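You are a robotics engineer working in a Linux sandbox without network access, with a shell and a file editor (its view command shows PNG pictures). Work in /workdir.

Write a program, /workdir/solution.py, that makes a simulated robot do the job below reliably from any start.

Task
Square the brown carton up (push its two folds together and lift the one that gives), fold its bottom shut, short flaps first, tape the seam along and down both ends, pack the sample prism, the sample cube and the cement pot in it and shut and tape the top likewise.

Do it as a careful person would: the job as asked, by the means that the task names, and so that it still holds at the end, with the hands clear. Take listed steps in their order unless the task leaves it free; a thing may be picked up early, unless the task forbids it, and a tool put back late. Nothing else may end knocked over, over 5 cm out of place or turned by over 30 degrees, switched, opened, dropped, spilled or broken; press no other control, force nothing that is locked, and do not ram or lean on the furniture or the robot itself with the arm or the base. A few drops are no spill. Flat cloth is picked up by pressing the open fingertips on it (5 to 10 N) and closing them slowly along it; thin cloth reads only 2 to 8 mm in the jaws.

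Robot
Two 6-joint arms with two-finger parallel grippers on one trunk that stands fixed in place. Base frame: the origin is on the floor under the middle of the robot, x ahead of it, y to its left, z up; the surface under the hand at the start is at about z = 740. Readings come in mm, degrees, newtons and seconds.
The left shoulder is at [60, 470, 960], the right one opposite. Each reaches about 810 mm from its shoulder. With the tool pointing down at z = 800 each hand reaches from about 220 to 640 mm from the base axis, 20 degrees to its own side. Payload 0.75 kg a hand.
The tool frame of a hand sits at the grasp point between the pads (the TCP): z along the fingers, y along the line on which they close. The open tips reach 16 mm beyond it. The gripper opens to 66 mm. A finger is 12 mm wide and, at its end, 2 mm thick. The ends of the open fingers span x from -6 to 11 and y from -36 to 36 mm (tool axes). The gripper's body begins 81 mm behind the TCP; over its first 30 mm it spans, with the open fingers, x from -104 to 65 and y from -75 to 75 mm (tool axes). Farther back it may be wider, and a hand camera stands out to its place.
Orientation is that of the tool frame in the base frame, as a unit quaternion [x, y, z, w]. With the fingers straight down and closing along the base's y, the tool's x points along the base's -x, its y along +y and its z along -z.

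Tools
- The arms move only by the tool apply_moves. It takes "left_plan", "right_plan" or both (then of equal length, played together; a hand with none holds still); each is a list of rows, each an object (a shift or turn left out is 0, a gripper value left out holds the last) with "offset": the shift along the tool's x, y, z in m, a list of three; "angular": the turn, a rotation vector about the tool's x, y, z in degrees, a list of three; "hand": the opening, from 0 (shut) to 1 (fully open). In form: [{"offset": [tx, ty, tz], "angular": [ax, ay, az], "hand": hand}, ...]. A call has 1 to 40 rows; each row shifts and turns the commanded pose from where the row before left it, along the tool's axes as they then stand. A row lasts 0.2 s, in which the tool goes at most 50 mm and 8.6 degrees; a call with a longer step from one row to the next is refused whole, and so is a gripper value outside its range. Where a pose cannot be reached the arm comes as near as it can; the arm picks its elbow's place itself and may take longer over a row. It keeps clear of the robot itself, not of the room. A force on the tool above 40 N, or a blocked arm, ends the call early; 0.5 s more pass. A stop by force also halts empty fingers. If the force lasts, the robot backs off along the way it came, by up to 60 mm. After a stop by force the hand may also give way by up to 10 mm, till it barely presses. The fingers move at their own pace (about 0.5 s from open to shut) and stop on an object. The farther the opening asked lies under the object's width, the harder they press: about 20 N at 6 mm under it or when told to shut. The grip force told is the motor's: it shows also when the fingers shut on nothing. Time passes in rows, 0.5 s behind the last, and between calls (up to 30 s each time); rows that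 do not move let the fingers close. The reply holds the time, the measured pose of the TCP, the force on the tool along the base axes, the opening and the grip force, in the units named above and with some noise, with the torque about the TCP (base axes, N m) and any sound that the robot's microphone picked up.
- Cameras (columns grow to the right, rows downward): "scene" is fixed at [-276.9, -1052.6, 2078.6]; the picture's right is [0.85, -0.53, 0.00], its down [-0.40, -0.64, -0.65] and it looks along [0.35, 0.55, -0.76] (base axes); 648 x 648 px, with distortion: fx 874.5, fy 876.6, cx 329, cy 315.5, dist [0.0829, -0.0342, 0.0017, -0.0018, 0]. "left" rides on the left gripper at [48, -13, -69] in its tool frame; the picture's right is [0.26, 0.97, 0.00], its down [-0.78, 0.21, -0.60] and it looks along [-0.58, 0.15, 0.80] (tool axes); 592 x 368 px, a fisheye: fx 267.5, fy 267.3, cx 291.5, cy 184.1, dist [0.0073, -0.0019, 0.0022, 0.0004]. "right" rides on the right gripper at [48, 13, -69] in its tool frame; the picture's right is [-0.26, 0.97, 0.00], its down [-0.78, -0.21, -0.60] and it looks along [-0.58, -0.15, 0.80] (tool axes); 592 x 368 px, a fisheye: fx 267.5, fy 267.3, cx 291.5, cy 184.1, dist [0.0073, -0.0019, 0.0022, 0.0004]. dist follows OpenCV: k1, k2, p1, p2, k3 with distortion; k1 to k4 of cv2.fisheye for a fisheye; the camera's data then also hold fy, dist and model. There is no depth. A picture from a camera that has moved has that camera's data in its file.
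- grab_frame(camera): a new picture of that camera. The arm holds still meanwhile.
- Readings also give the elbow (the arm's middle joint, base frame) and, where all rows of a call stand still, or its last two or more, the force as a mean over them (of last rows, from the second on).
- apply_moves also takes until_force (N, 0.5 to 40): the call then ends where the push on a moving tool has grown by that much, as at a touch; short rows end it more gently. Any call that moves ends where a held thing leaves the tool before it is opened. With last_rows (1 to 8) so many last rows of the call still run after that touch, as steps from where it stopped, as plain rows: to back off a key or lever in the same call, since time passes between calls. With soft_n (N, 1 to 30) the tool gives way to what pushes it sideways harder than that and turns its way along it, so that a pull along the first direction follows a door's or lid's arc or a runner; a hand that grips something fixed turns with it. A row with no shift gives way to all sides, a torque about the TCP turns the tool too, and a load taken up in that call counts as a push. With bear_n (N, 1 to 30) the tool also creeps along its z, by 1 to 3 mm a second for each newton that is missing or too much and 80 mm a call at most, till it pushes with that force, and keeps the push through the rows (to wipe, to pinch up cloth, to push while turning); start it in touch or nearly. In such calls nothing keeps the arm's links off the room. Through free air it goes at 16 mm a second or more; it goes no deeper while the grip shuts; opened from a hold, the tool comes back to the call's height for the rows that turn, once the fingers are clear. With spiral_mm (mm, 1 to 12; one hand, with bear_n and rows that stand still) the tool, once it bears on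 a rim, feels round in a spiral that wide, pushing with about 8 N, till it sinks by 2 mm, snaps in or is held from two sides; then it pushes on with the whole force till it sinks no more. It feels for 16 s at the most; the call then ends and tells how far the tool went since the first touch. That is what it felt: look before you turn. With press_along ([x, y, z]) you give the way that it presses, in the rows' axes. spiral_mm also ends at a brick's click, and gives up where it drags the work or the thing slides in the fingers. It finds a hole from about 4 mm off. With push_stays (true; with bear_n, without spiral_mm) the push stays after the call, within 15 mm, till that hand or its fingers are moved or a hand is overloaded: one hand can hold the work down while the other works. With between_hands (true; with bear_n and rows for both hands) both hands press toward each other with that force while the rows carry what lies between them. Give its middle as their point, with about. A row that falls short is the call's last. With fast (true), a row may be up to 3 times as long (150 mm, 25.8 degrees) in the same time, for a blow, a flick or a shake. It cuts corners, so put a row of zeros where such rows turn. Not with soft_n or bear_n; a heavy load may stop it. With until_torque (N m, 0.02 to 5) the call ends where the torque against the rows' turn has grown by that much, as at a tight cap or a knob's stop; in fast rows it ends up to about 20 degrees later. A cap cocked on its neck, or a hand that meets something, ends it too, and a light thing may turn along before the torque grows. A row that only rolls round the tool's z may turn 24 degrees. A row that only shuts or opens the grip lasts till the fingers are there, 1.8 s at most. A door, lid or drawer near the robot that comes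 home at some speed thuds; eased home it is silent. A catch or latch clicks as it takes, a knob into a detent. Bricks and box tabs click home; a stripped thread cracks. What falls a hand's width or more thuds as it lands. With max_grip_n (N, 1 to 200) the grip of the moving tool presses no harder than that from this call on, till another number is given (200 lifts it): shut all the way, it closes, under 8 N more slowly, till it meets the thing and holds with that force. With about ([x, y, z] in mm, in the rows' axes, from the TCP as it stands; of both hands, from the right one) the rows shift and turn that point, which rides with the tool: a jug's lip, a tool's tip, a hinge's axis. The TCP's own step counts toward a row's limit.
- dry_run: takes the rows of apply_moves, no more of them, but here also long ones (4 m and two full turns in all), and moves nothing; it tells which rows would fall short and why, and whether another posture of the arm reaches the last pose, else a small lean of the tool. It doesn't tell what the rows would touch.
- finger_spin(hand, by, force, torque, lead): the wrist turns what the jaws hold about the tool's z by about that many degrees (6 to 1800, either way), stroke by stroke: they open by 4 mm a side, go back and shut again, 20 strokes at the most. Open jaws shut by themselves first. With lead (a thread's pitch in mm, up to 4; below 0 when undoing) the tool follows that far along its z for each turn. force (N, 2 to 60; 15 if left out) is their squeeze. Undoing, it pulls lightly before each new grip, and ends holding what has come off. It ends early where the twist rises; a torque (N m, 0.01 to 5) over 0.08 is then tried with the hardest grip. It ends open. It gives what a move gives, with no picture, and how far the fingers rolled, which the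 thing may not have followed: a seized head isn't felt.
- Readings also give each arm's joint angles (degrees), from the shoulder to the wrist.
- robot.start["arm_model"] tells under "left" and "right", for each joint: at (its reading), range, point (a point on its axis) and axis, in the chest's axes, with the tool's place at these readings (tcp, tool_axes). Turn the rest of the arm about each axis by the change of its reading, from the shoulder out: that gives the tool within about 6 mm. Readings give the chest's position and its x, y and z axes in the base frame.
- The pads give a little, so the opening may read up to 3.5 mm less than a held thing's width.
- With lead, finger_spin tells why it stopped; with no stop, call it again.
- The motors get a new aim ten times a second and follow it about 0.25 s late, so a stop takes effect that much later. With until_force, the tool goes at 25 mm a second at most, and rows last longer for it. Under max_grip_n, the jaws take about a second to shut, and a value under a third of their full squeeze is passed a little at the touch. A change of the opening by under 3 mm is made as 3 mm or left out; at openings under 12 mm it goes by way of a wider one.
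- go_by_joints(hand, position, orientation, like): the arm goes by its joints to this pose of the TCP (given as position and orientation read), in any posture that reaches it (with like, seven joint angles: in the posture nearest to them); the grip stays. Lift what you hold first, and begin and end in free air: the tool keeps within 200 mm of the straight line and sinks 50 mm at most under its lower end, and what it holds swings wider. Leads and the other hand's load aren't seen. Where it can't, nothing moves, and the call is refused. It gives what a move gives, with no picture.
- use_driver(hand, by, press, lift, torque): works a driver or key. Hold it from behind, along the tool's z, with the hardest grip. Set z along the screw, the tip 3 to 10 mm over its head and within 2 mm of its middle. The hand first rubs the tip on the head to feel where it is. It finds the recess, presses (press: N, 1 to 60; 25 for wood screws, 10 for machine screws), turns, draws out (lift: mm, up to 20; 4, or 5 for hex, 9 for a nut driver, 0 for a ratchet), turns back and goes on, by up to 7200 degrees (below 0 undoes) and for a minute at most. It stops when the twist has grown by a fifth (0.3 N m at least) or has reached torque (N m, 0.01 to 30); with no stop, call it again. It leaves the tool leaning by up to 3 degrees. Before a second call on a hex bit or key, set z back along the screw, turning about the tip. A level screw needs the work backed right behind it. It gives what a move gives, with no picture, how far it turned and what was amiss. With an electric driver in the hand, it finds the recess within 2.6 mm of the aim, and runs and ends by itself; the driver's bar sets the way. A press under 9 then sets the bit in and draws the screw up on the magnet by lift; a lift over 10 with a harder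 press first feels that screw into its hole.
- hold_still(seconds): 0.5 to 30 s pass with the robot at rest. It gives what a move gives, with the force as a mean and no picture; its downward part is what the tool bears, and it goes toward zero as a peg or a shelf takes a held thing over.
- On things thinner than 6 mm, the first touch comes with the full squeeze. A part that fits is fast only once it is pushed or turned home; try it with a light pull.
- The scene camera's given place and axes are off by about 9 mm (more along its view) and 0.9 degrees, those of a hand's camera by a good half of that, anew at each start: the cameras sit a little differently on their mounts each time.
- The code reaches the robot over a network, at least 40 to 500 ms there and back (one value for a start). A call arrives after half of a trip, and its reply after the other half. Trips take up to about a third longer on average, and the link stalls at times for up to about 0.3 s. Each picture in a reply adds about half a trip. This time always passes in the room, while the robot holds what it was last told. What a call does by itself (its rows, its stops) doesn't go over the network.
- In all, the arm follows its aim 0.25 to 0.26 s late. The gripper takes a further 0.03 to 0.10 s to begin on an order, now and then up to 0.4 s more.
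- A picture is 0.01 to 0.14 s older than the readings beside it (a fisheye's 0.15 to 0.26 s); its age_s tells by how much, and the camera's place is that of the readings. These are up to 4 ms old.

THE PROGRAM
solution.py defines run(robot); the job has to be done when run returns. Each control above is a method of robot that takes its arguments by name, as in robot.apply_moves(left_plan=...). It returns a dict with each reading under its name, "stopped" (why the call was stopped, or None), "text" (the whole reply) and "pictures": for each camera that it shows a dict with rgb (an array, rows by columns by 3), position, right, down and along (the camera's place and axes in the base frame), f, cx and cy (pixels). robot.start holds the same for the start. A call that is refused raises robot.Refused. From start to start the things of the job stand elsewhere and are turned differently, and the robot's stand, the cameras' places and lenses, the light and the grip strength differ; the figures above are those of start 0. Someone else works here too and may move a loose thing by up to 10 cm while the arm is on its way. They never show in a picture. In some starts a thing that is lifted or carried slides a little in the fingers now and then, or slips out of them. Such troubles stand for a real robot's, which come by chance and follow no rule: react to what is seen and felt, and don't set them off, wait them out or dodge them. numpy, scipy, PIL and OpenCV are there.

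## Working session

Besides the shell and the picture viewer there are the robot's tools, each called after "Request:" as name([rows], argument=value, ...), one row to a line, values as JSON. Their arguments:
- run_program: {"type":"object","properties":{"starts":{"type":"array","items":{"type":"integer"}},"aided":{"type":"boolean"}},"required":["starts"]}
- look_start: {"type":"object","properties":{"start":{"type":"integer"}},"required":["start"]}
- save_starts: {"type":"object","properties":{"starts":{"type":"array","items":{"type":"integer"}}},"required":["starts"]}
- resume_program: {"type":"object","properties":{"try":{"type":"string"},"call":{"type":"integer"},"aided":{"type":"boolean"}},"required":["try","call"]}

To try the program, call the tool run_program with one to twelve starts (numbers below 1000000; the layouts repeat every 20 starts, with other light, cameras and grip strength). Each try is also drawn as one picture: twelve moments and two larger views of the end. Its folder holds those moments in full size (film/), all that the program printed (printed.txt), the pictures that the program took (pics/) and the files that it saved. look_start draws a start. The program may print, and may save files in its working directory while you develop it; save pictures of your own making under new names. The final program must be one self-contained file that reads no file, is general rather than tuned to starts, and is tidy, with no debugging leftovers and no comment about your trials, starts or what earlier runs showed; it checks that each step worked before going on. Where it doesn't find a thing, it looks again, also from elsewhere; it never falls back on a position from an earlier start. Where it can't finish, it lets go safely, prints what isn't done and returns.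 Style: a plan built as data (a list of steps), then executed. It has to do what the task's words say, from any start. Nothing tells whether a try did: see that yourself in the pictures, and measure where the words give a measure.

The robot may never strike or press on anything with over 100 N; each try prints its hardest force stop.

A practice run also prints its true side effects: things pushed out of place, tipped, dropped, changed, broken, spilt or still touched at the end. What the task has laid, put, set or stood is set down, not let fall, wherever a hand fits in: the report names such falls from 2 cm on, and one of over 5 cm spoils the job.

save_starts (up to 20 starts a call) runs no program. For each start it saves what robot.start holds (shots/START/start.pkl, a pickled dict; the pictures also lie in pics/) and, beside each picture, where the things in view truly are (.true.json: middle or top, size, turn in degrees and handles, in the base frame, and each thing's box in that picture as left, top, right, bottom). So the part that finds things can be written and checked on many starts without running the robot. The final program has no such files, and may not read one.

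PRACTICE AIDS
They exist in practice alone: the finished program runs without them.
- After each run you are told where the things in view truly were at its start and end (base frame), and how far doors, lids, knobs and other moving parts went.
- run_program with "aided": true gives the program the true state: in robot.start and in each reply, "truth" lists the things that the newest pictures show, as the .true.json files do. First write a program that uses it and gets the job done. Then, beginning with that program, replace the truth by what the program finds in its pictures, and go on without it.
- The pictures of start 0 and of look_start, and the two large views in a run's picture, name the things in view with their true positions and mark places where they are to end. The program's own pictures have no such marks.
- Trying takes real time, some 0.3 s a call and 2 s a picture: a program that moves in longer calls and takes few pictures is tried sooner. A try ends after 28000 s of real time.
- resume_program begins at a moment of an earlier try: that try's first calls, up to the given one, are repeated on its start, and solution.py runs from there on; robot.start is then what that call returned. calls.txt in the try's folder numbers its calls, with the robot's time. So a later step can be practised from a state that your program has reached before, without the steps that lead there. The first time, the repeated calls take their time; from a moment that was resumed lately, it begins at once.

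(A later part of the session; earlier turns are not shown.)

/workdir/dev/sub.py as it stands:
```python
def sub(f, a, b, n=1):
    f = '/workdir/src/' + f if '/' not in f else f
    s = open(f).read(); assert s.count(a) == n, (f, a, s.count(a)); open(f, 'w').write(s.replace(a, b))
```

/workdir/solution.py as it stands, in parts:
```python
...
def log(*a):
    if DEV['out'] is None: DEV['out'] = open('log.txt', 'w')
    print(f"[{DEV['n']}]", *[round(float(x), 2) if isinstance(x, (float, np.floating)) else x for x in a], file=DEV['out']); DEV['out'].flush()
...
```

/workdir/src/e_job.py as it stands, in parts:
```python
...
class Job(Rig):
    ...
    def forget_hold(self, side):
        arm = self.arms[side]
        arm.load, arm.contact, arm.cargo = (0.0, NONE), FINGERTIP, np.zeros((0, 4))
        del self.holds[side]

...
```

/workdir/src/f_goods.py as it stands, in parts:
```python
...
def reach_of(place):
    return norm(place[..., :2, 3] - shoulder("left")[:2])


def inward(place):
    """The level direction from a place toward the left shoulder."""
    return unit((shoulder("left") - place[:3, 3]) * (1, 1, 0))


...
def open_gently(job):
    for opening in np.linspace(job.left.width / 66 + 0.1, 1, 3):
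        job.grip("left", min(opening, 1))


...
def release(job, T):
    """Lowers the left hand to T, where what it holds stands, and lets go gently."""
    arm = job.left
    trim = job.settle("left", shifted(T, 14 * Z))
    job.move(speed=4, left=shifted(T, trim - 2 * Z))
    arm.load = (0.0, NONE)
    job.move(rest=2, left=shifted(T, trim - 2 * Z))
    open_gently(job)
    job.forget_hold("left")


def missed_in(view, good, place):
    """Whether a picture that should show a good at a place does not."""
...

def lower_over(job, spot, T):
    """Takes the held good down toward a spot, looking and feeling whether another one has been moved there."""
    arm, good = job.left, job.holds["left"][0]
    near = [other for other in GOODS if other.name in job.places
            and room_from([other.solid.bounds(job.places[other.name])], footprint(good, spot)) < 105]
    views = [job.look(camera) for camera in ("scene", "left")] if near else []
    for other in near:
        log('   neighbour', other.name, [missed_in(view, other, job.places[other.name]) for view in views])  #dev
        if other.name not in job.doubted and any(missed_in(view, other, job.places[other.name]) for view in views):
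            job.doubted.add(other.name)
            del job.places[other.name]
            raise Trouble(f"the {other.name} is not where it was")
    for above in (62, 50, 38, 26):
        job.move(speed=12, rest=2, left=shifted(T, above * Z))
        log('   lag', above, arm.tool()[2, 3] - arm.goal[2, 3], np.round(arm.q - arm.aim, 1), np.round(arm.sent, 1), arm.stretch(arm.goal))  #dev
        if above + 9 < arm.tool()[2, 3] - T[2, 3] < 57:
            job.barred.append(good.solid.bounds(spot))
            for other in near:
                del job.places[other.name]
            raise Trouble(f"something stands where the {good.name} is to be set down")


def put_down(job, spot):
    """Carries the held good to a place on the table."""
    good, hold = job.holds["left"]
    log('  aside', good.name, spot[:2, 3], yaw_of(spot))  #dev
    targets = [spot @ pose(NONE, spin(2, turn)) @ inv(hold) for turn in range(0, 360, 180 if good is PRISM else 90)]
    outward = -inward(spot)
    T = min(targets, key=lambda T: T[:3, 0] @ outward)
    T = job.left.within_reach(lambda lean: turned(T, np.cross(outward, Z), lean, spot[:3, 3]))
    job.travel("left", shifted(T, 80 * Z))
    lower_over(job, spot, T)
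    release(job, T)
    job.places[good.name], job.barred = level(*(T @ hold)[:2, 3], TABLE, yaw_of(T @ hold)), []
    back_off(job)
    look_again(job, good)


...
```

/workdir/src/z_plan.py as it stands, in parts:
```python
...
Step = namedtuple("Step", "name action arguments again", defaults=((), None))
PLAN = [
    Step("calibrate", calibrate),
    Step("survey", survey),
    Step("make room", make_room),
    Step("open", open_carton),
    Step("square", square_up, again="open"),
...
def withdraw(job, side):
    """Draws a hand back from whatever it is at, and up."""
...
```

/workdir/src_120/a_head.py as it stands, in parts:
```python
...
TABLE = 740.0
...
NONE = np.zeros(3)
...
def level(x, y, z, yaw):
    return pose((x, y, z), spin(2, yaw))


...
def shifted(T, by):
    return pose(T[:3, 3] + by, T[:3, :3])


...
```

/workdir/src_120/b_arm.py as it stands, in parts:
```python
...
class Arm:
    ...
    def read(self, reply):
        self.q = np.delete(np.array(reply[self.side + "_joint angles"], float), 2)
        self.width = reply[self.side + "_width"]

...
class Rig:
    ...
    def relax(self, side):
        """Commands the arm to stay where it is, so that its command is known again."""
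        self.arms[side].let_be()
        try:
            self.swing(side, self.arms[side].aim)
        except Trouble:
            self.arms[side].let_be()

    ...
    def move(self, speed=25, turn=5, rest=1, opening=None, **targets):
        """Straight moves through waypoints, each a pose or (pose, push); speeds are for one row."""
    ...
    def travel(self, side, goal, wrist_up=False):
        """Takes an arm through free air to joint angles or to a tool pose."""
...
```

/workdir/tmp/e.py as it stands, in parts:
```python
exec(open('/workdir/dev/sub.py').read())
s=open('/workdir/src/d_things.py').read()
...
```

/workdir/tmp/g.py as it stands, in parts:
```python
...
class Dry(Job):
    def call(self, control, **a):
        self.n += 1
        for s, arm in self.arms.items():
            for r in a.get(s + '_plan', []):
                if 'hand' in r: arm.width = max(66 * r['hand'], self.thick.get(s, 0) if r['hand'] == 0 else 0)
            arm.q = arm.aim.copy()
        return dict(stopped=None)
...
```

```bash
cd /workdir; grep " lag " runs/122_start81/log.txt | cut -c1-200
```

```text
[172]    lag 62 5.04 [ 0.  -0.7 -0.1 -0.1  0.1  0.1] [ 32.3  15.3 112.3   3.3  49.7 -28.8] 382.38
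[173]    lag 50 0.82 [ 0.   0.1 -0.4 -0.1  0.2  0.1] [ 32.3  17.1 112.9   3.3  47.6 -28.7] 379.88
[174]    lag 38 2.24 [ 0.  -0.2 -0.3 -0.1  0.4 -0.1] [ 32.3  18.7 113.5   3.3  45.5 -28.7] 377.74
[175]    lag 26 2.46 [ 0.  -0.4  0.   0.   0.2 -0.1] [ 32.3  20.3 113.9   3.3  43.5 -28.7] 375.98
[209]    lag 62 -10.74 [-0.1  1.6 -1.2  0.   0.7  0.3] [30.3 60.3 27.6  3.5 86.9  0.7] 598.94
[210]    lag 50 -18.12 [-0.1  1.1  1.4  0.  -0.7  0.3] [30.3 61.  29.7  3.5 84.6  0.7] 597.28
[211]    lag 38 -14.97 [-0.1  0.9  1.1  0.  -0.5  0.3] [30.3 61.7 31.3  3.5 82.7  0.7] 595.86
[212]    lag 26 -11.79 [-0.1  0.5  1.2  0.1 -0.4  0.3] [30.3 62.3 32.5  3.5 81.   0.7] 594.68
```

```bash
cd /workdir; cat > tmp/ed.py <<'EOF'
exec(open('/workdir/dev/sub.py').read())
F='src/f_goods.py'
sub(F,'''    arm, good = job.left, job.holds["left"][0]
''','''    arm, good = job.left, job.holds["left"][0]
    up = Z + 0.2 * inward(spot) * (reach_of(spot) > 575)            # the arm droops when it is nearly straight
    job.travel("left", shifted(T, 80 * up))
''')
sub(F,'''rest=2, left=shifted(T, above * Z))''','''rest=2, left=shifted(T, above * up))''')
sub(F,'''    job.travel("left", shifted(T, 80 * Z))
    lower_over''','''    lower_over''')
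sub(F,'''"""Takes the held good down toward a spot, looking''','''"""Brings the held good down over a spot, looking''')
EOF
python3 tmp/ed.py; cat > dev/x_under.py <<'EOF'

def _test(job):
    job.taken_from = level(351.5, 62.5, TABLE, 158.95); job.barred = []; job.doubted = set(DOUBTED)
    withdraw(job, "left")
    PLAN[2] = Step("make room", make_room)
    put_down(job, level(460, 220, TABLE, -32))
DOUBTED = []
PLAN[2] = Step("make room", _test)
EOF
dev/build extra x_under.py from 120:99 "make room#1" until open
```

```text
runs/120_start99 call 216 make room
```

Request:
resume_program(try="120_start99", call=216, aided=true)

```text
start 99: the program ran to its end; ended at 932 s after 515 calls; force stops 0; side effects: none; picture: runs/123_start99/film.png
truly, at the start (base frame, mm): sample prism middle [418.0, -19.0, 760.0], turned 159.0 degrees; brown carton inside top [474.0, -206.0, 828.0], turned -92.0 degrees; sample cube middle [592.0, 47.0, 765.0], turned 9.0 degrees; cement pot middle [469.0, 83.0, 763.0], turned -14.0 degrees; brown carton back bottom flap middle [420.0, -374.0, 752.0], turned to 0.0 degrees (shut 90.0, open 0.0); brown carton right bottom flap middle [423.0, -409.0, 745.0], turned to -0.0 degrees (shut 90.0, open 0.0); brown carton left bottom flap middle [430.0, -169.0, 749.0], turned to 0.0 degrees (shut 90.0, open 0.0); brown carton back wall middle [519.0, -377.0, 752.0], turned to 178.0 degrees (shut 90.0, open 0.0); brown carton right wall middle [518.0, -412.0, 745.0], turned to 2.0 degrees (shut 90.0, open 0.0); brown carton front bottom flap middle [425.0, -204.0, 742.0], turned to 0.0 degrees (shut 90.0, open 0.0); brown carton left wall middle [525.0, -172.0, 749.0], turned to 2.0 degrees (shut 90.0,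 open 0.0); brown carton back top flap middle [618.0, -380.0, 752.0], turned to 0.0 degrees (shut 90.0, open 0.0); brown carton right top flap middle [613.0, -415.0, 745.0], turned to -0.0 degrees (shut 90.0, open 0.0); brown carton front top flap middle [623.0, -210.0, 742.0], turned to 0.0 degrees (shut 90.0, open 0.0); brown carton left top flap middle [620.0, -175.0, 749.0], turned to 0.0 degrees (shut 90.0, open 0.0); blue tape gun middle [426.0, -657.0, 769.0], turned 5.0 degrees
truly, at the end (base frame, mm): brown carton middle [524.0, -207.0, 742.0], turned -92.0 degrees; sample prism middle [479.0, 212.0, 806.0], turned 148.0 degrees; brown carton inside top [474.0, -206.0, 828.0], turned -92.0 degrees; sample cube middle [524.0, 99.0, 765.0], turned 10.0 degrees; cement pot middle [483.0, 199.0, 763.0], turned -53.0 degrees; brown carton back bottom flap middle [420.0, -374.0, 752.0], turned to 0.0 degrees (shut 90.0, open 0.0); brown carton right bottom flap middle [423.0, -409.0, 745.0], turned to -0.0 degrees (shut 90.0, open 0.0)
truly, parts that move: brown carton back bottom flap turns from 90 (shut) to 0 (open) degrees: 0 at the start, 0 to 0 on the way, 0 at the end; brown carton right bottom flap turns from 90 (shut) to 0 (open) degrees: -0 at the start, -0 to -0 on the way, -0 at the end; brown carton left bottom flap turns from 90 (shut) to 0 (open) degrees: 0 at the start, 0 to 0 on the way, 0 at the end; brown carton back wall turns from 90 (shut) to 0 (open) degrees: 178 at the start, 178 to 178 on the way, 178 at the end; brown carton right wall turns from 90 (shut) to 0 (open) degrees: 2 at the start, 2 to 2 on the way, 2 at the end; brown carton front bottom flap turns from 90 (shut) to 0 (open) degrees: 0 at the start, 0 to 0 on the way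, 0 at the end; brown carton left wall turns from 90 (shut) to 0 (open) degrees: 2 at the start, 2 to 2 on the way, 2 at the end; brown carton back top flap turns from 90 (shut) to 0 (open) degrees: 0 at the start, 0 to 0 on the way, 0 at the end
make room: the cement pot is not where it was
make room: the sample prism cannot be found
make room: the cement pot and the sample prism cannot be found
make room: the cement pot and the sample prism cannot be found
make room: the cement pot and the sample prism cannot be found
make room: the cement pot and the sample prism cannot be found
make room: the cement pot and the sample prism cannot be found
make room: the cement pot and the sample prism cannot be found
not done: calibrate; survey; make room; open; square; stand; centre bottom; shut bottom; take gun; tape bottom; gun back; check bottom; turn upright; centre top; pack prism; pack cube; pack pot; shut top; take gun again; tape top; gun back again; check top; hands clear
```

```bash
cd /workdir; sed -n 1,32p runs/123_start99/log.txt | cut -c1-200; grep -n "^class Carton" -A50 src/d_things.py | grep -n "bounds" -A12
```

```text
[216] ===== make room clock 0 cpu 0
[217]   aside sample prism [460. 220.] -32.0
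[221]    neighbour cement pot [True, np.False_]
[221] TROUBLE the cement pot is not where it was
[221] ===== make room clock 321 cpu 0
[222]   let go False [-511.42   88.66   75.75]
[225]   aside sample prism [351.5  62.5] 158.95
[229]    neighbour sample cube [False, np.False_]
[230]    lag 62 3.07 [ 0.1 -0.2 -0.3 -0.1  0.4 -0.2] [54.2 36.9 77.3  0.4 63.7 32.7] 508.56
[231]    lag 50 2.1 [ 0.1 -0.1 -0.2 -0.1  0.1 -0.2] [54.2 37.9 78.1  0.4 62.  32.8] 506.86
[232]    lag 38 2.1 [ 0.1 -0.2 -0.2 -0.1  0.2 -0.2] [54.2 39.  78.6  0.4 60.4 32.8] 505.45
[233]    lag 26 2.15 [ 0.1 -0.2 -0.  -0.1  0.1 -0.2] [54.2 40.2 79.   0.4 58.9 32.8] 504.32
[245]   seen sample prism [343.48  52.44] 164.35 (4, 0.05) | true cent [479.0, 212.0, 806.0] yaw 148.0 tilt 0
[262]    candidate sample prism [647.29 -91.73] 79.02 87 0.19
[262]    candidate sample prism [466.48 201.28] 129.96 114 0.23
[262]    candidate sample prism [481.6  224.63] 143.72 104 0.2
[262]    candidate sample prism [706.17 -35.21] 64.65 118 0.36
[262]    candidate sample prism [683.83 -88.51] 109.33 105 0.26
[280]    candidate sample prism [469.35 200.78] 124.66 165 0.26
[280]    candidate sample prism [482.68 109.22] 94.36 120 0.21
[280]    candidate sample prism [479.27 228.96] 159.04 137 0.22
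[280]    candidate sample prism [495.92 140.4 ] 129.47 132 0.24
[280]    candidate sample prism [706.88 -32.59] 63.55 92 0.28
[298]    candidate sample prism [472.97 218.69] 149.0 184 0.29
[298]    candidate sample prism [513.64 153.21] 96.86 173 0.31
[298]    candidate sample prism [453.51 204.62] 130.88 79 0.14
[298]    candidate sample prism [520.08  43.81] 88.28 102 0.24
[298]    candidate sample prism [530.99 194.88] 76.34 99 0.21
[298] TROUBLE the sample prism cannot be found
[298] ===== make room clock 406 cpu 9
[299]   let go False [-463.44  217.69   86.85]
[314]   carton lying [ 522.37 -206.92] -91.65 shear 2.2 [0 0 0 0] (18, 'lr', 364, 0.99) front wall [ 522. -207.  742.] | true cent [524.0, -207.0, 742.0] yaw -92.0 tilt 0 2.0 0 0 0 0
19:55-    def bounds(self):
20:56-        return carton_shape(self.shear, self.upper, self.lower).bounds(self.frame)
21-57-
22-58-    def varied(self, x):
23-59-        return self._replace(base=nudged(self.base, x), shear=self.shear + x[3], upper=self.upper + x[4:])
24-60-
25-61-    def fitted(self, views, reach):
26-62-        """The carton as the pictures show it within `reach` of here, and the fit."""
27-63-        carton = self
28-64-        for far, turn in ((reach, 30), (18, 6))[reach <= 18:]:
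29-65-            moves = table_moves(carton.frame, far, far / 9, turn, turn / 4)
30-66-            carton = carton._replace(base=moves[sweep(views, carton.solid, moves, far / 9)] @ carton.base)
31-67-        tube = self.shear != FLAT
32-68-        free = np.r_[1, 1, 1, tube and self.upper[NEAR] != 90 and self.lower[NEAR] != 90, tube & (self.upper != 90)]
```

```bash
cd /workdir; cat > tmp/ed.py <<'EOF'
exec(open('/workdir/dev/sub.py').read())
F='src/f_goods.py'
sub(F,'''    arm.load = (0.0, NONE)
    job.move(rest=2, left=shifted(T, trim - 2 * Z))
    open_gently(job)
    job.forget_hold("left")
''','''    job.forget_hold("left")
    job.move(rest=2, left=shifted(T, trim - 2 * Z))
    open_gently(job)
''')
EOF
python3 tmp/ed.py; cat > dev/x_under.py <<'EOF'

def _test(job):
    job.taken_from = level(351.5, 62.5, TABLE, 158.95); job.barred = []; job.doubted = set(DOUBTED)
    job.call("hold_still", seconds=0.5); job.left.load = (5.5, job.left.cargo[:, :3].mean(0)); job.relax("left")
    PLAN[2] = Step("make room", make_room)
    put_down(job, level(460, 220, TABLE, -32))
DOUBTED = []
PLAN[2] = Step("make room", _test)
EOF
dev/build extra x_under.py from 120:99 "make room#1" until open; sed -n '209,216p' runs/120_start99/calls.txt
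```

```text
runs/120_start99 call 216 make room
209 304.4 s apply_moves
210 306.7 s apply_moves
211 309.1 s apply_moves
212 311.9 s apply_moves
213 313.8 s apply_moves
214 315.0 s apply_moves
215 316.9 s apply_moves
216 317.7 s go_by_joints
```

Request:
resume_program(try="120_start99", call=210, aided=true)

```text
start 99: the program ran to its end; ended at 499 s after 153 calls; force stops 0; side effects: none; picture: runs/124_start99/film.png
truly, at the start (base frame, mm): sample prism middle [418.0, -19.0, 760.0], turned 159.0 degrees; brown carton inside top [474.0, -206.0, 828.0], turned -92.0 degrees; sample cube middle [592.0, 47.0, 765.0], turned 9.0 degrees; cement pot middle [469.0, 83.0, 763.0], turned -14.0 degrees; brown carton back bottom flap middle [420.0, -374.0, 752.0], turned to 0.0 degrees (shut 90.0, open 0.0); brown carton right bottom flap middle [423.0, -409.0, 745.0], turned to -0.0 degrees (shut 90.0, open 0.0); brown carton left bottom flap middle [430.0, -169.0, 749.0], turned to 0.0 degrees (shut 90.0, open 0.0); brown carton back wall middle [519.0, -377.0, 752.0], turned to 178.0 degrees (shut 90.0, open 0.0); brown carton right wall middle [518.0, -412.0, 745.0], turned to 2.0 degrees (shut 90.0, open 0.0); brown carton front bottom flap middle [425.0, -204.0, 742.0], turned to 0.0 degrees (shut 90.0, open 0.0); brown carton left wall middle [525.0, -172.0, 749.0], turned to 2.0 degrees (shut 90.0, open 0.0); brown carton back top flap middle [618.0, -380.0, 752.0], turned to 0.0 degrees (shut 90.0, open 0.0); brown carton right top flap middle [613.0, -415.0, 745.0], turned to -0.0 degrees (shut 90.0, open 0.0); brown carton front top flap middle [623.0, -210.0, 742.0], turned to 0.0 degrees (shut 90.0, open 0.0); brown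 carton left top flap middle [620.0, -175.0, 749.0], turned to 0.0 degrees (shut 90.0, open 0.0); blue tape gun middle [426.0, -657.0, 769.0], turned 5.0 degrees
truly, at the end (base frame, mm): brown carton middle [524.0, -207.0, 742.0], turned -92.0 degrees; sample prism middle [326.0, 250.0, 760.0], turned -175.0 degrees; brown carton inside top [474.0, -206.0, 828.0], turned -92.0 degrees; sample cube middle [535.0, 115.0, 765.0], turned -36.0 degrees; cement pot middle [474.0, 206.0, 763.0], turned -53.0 degrees; brown carton right wall middle [518.0, -412.0, 745.0], turned to 2.0 degrees (shut 90.0, open 0.0); brown carton back wall middle [519.0, -377.0, 752.0], turned to 178.0 degrees (shut 90.0, open 0.0); brown carton right top flap middle [613.0, -415.0, 745.0], turned to -0.0 degrees (shut 90.0, open 0.0); brown carton back top flap middle [618.0, -380.0, 752.0], turned to 0.0 degrees (shut 90.0, open 0.0); brown carton right bottom flap middle [423.0, -409.0, 745.0], turned to -0.0 degrees (shut 90.0, open 0.0); brown carton back bottom flap middle [420.0, -374.0, 752.0], turned to 0.0 degrees (shut 90.0, open 0.0); blue tape gun middle [426.0, -657.0, 769.0], turned 5.0 degrees; brown carton front top flap middle [623.0, -210.0, 742.0], turned to 0.0 degrees (shut 90.0, open 0.0); brown carton front bottom flap middle [425.0, -204.0, 742.0], turned to 0.0 degrees (shut 90.0, open 0.0); brown carton left wall middle [525.0, -172.0, 749.0], turned to 2.0 degrees (shut 90.0, open 0.0); brown carton left top flap middle [620.0, -175.0, 749.0], turned to 0.0 degrees (shut 90.0, open 0.0)
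truly, parts that move: brown carton back bottom flap turns from 90 (shut) to 0 (open) degrees: 0 at the start, 0 to 0 on the way, 0 at the end; brown carton right bottom flap turns from 90 (shut) to 0 (open) degrees: -0 at the start, -0 to -0 on the way, -0 at the end; brown carton left bottom flap turns from 90 (shut) to 0 (open) degrees: 0 at the start, 0 to 0 on the way, 0 at the end; brown carton back wall turns from 90 (shut) to 0 (open) degrees: 178 at the start, 178 to 178 on the way, 178 at the end; brown carton right wall turns from 90 (shut) to 0 (open) degrees: 2 at the start, 2 to 2 on the way, 2 at the end; brown carton front bottom flap turns from 90 (shut) to 0 (open) degrees: 0 at the start, 0 to 0 on the way, 0 at the end; brown carton left wall turns from 90 (shut) to 0 (open) degrees: 2 at the start, 2 to 2 on the way, 2 at the end; brown carton back top flap turns from 90 (shut) to 0 (open) degrees: 0 at the start, 0 to 0 on the way, 0 at the end
make room: the cement pot is not where it was
```

```bash
cd /workdir; sed -i 's/^DOUBTED = \[\]/DOUBTED = ["cement pot"]/' dev/x_under.py; dev/build extra x_under.py from 120:99 "make room#1" until open
```

```text
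runs/120_start99 call 216 make room
```

Request:
resume_program(try="120_start99", call=210, aided=true)

```text
start 99: the program ran to its end; ended at 490 s after 137 calls; force stops 0; side effects: none; picture: runs/125_start99/film.png
truly, at the start (base frame, mm): sample prism middle [418.0, -19.0, 760.0], turned 159.0 degrees; brown carton inside top [474.0, -206.0, 828.0], turned -92.0 degrees; sample cube middle [592.0, 47.0, 765.0], turned 9.0 degrees; cement pot middle [469.0, 83.0, 763.0], turned -14.0 degrees; brown carton back bottom flap middle [420.0, -374.0, 752.0], turned to 0.0 degrees (shut 90.0, open 0.0); brown carton right bottom flap middle [423.0, -409.0, 745.0], turned to -0.0 degrees (shut 90.0, open 0.0); brown carton left bottom flap middle [430.0, -169.0, 749.0], turned to 0.0 degrees (shut 90.0, open 0.0); brown carton back wall middle [519.0, -377.0, 752.0], turned to 178.0 degrees (shut 90.0, open 0.0); brown carton right wall middle [518.0, -412.0, 745.0], turned to 2.0 degrees (shut 90.0, open 0.0); brown carton front bottom flap middle [425.0, -204.0, 742.0], turned to 0.0 degrees (shut 90.0, open 0.0); brown carton left wall middle [525.0, -172.0, 749.0], turned to 2.0 degrees (shut 90.0, open 0.0); brown carton back top flap middle [618.0, -380.0, 752.0], turned to 0.0 degrees (shut 90.0, open 0.0); brown carton right top flap middle [613.0, -415.0, 745.0], turned to -0.0 degrees (shut 90.0, open 0.0); brown carton front top flap middle [623.0, -210.0, 742.0], turned to 0.0 degrees (shut 90.0, open 0.0); brown carton left top flap middle [620.0, -175.0, 749.0], turned to 0.0 degrees (shut 90.0, open 0.0); blue tape gun middle [426.0, -657.0, 769.0], turned 5.0 degrees
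truly, at the end (base frame, mm): brown carton middle [524.0, -207.0, 742.0], turned -92.0 degrees; sample prism middle [327.0, 252.0, 760.0], turned -175.0 degrees; brown carton inside top [474.0, -206.0, 828.0], turned -92.0 degrees; sample cube middle [534.0, 118.0, 765.0], turned -36.0 degrees; cement pot middle [472.0, 207.0, 763.0], turned -53.0 degrees; brown carton right wall middle [518.0, -412.0, 745.0], turned to 2.0 degrees (shut 90.0, open 0.0); brown carton back wall middle [519.0, -377.0, 752.0], turned to 178.0 degrees (shut 90.0, open 0.0); brown carton right top flap middle [613.0, -415.0, 745.0], turned to -0.0 degrees (shut 90.0, open 0.0); brown carton back top flap middle [618.0, -380.0, 752.0], turned to 0.0 degrees (shut 90.0, open 0.0); brown carton right bottom flap middle [423.0, -409.0, 745.0], turned to -0.0 degrees (shut 90.0, open 0.0); brown carton back bottom flap middle [420.0, -374.0, 752.0], turned to 0.0 degrees (shut 90.0, open 0.0); blue tape gun middle [426.0, -657.0, 769.0], turned 5.0 degrees; brown carton front top flap middle [623.0, -210.0, 742.0], turned to 0.0 degrees (shut 90.0, open 0.0); brown carton front bottom flap middle [425.0, -204.0, 742.0], turned to 0.0 degrees (shut 90.0, open 0.0); brown carton left wall middle [525.0, -172.0, 749.0], turned to 2.0 degrees (shut 90.0, open 0.0); brown carton left top flap middle [620.0, -175.0, 749.0], turned to 0.0 degrees (shut 90.0, open 0.0)
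truly, parts that move: brown carton back bottom flap turns from 90 (shut) to 0 (open) degrees: 0 at the start, 0 to 0 on the way, 0 at the end; brown carton right bottom flap turns from 90 (shut) to 0 (open) degrees: -0 at the start, -0 to -0 on the way, -0 at the end; brown carton left bottom flap turns from 90 (shut) to 0 (open) degrees: 0 at the start, 0 to 0 on the way, 0 at the end; brown carton back wall turns from 90 (shut) to 0 (open) degrees: 178 at the start, 178 to 178 on the way, 178 at the end; brown carton right wall turns from 90 (shut) to 0 (open) degrees: 2 at the start, 2 to 2 on the way, 2 at the end; brown carton front bottom flap turns from 90 (shut) to 0 (open) degrees: 0 at the start, 0 to 0 on the way, 0 at the end; brown carton left wall turns from 90 (shut) to 0 (open) degrees: 2 at the start, 2 to 2 on the way, 2 at the end; brown carton back top flap turns from 90 (shut) to 0 (open) degrees: 0 at the start, 0 to 0 on the way, 0 at the end
make room: something stands where the sample prism is to be set down
```

```bash
cd /workdir; grep -v candidate runs/125_start99/log.txt | cut -c1-130 | head -36
```

```text
[216] ===== make room clock 0 cpu 0
[218]   aside sample prism [460. 220.] -32.0
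[222]    neighbour cement pot [True, np.False_]
[222]    neighbour sample cube [False, np.False_]
[223]    lag 62 5.9 [-0.1 -0.8  0.1 -0.2 -0.1 -0.1] [31.7 30.8 86.4  0.4 59.5 -0.7] 480.38
[224]    lag 50 0.73 [-0.1 -0.1  0.  -0.1  0.  -0.1] [31.7 32.4 87.   0.4 57.8 -0.7] 478.59
[225]    lag 38 7.25 [-0.1 -0.8 -0.1 -0.   0.3 -0.3] [31.7 33.6 87.4  0.4 56.1 -0.7] 477.09
[226]    lag 26 18.51 [-0.1 -2.  -0.5  0.1  0.6 -0.4] [31.7 34.8 87.8  0.4 54.5 -0.7] 475.89
[226] TROUBLE something stands where the sample prism is to be set down
[226] ===== make room clock 318 cpu 1
[227]   let go False [-508.61   54.76   67.36]
[231]   aside sample prism [351.5  62.5] 158.95
[233]    lag 62 3.16 [ 0.1 -0.1 -0.5 -0.   0.1 -0.1] [54.2 36.4 76.9  0.5 63.7 32.7] 508.56
[234]    lag 50 2.57 [ 0.1 -0.1 -0.3 -0.1  0.2 -0.1] [54.2 37.5 77.7  0.5 62.  32.8] 506.86
[235]    lag 38 2.15 [ 0.1 -0.1 -0.4 -0.1  0.3 -0.1] [54.2 38.6 78.2  0.4 60.4 32.8] 505.45
[236]    lag 26 3.1 [ 0.1 -0.1 -0.4 -0.1  0.5 -0.1] [54.2 39.7 78.6  0.4 58.9 32.8] 504.32
[248]   seen sample prism [351.55  63.79] 158.75 (80, 0.94) | true cent [357.0, 63.0, 760.0] yaw 159.0 tilt 0
[260]   carton lying [ 522.41 -206.91] -91.69 shear 2.2 [0 0 0 0] (18, 'lr', 367, 1.0) front wall [ 522. -207.  742.] | true cent 
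[260]   carton lying [ 522.41 -206.91] -91.69 shear 2.2 [0 0 0 0] (18, 'lr', 367, 1.0) front wall [ 522. -207.  742.] | true cent 
[260]   carton lying [ 522.29 -206.97] -91.66 shear 2.23 [-1  1  0  0] (18, 'lr', 368, 1.0) front wall [ 522. -207.  742.] | true 
[260]   carton lying [ 522.3  -206.95] -91.67 shear 2.24 [-1  0  0  0] (18, 'lr', 367, 1.0) front wall [ 522. -207.  742.] | true 
[260]   carton lying [ 505.98 -208.61] -90.89 shear 34.6 [ 0 -1 -5 -2] (18, 'lr', 174, 0.39) front wall [ 506. -209.  742.] | true
[260]   carton lying [ 548.21 -209.5 ] -91.01 shear 46.67 [ 0 -2  3 -2] (18, 'lr', 48, 0.18) front wall [ 548. -210.  742.] | true
[260]   carton lying [ 527.23 -209.03] -91.68 shear 58.65 [-2  0  0  1] (18, 'lr', 32, 0.12) front wall [ 527. -209.  742.] | true
[260]   carton lying [ 516.73 -207.35] -93.22 shear 73.91 [-1  0  0  1] (18, 'lr', 28, 0.1) front wall [ 517. -207.  742.] | true 
[277]   seen cement pot [469.48 206.71] -4.3 None | true cent [472.0, 207.0, 763.0] yaw -53.0 tilt 0
[277]   seen sample cube [521.23  99.48] 9.3 None | true cent [524.0, 99.0, 765.0] yaw 10.0 tilt 0
[281]   seen sample prism [350.7  63.8] 158.54 (77, 0.97) | true cent [357.0, 63.0, 760.0] yaw 159.0 tilt 0
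[287]   seen sample prism [350.67  63.9 ] 158.86 (72, 0.91) | true cent [357.0, 63.0, 760.0] yaw 159.0 tilt 0
[294]   held sample prism [344.57  70.79 836.91] width 39.6 | true cent [352.0, 70.0, 837.0] yaw 158.0 tilt 0
[294]   aside sample prism [320. 250.] 4.76
[298]    neighbour cement pot [False, np.False_]
[299]    lag 62 3.94 [ 0.1 -0.5 -0.3  0.   0.4  0.1] [ 39.4  10.9 119.9   0.5  46.6  44.2] 353.89
[300]    lag 50 1.04 [ 0.1 -0.2  0.1  0.  -0.1  0.1] [ 39.4  12.9 120.5   0.5  44.4  44.2] 351.33
[301]    lag 38 0.5 [ 0.   0.  -0.1  0.1  0.2  0.1] [ 39.4  14.6 121.1   0.5  42.2  44.2] 349.17
[302]    lag 26 1.09 [ 0.  -0.1 -0.1  0.1  0.1  0. ] [ 39.4  16.3 121.5   0.4  40.   44.2] 347.41
```

```bash
cd /workdir; timeout 400 python3 dev/goods_stress.py "range(40,70)" | cut -c1-250; dev/build final; wc -l solution.py; grep -c "#dev\|log(\|truth" solution.py; rm -rf src_126; cp -r src src_126; cp solution.py final_126.py
```

```text
58 18 FAIL ['make room: the left arm cannot reach that far', 'make room: the left arm cannot reach that far'] shove prism [603 -18] -114 r731 shove prism [667 -45] -128 r796 _top? _top? _top? _top?
2660 solution.py
1
```

```bash
cd /workdir; grep -n "#dev\|log(\|truth" solution.py
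```

```text
652:                                "grey": lambda: 0.5 * np.log(total),
```

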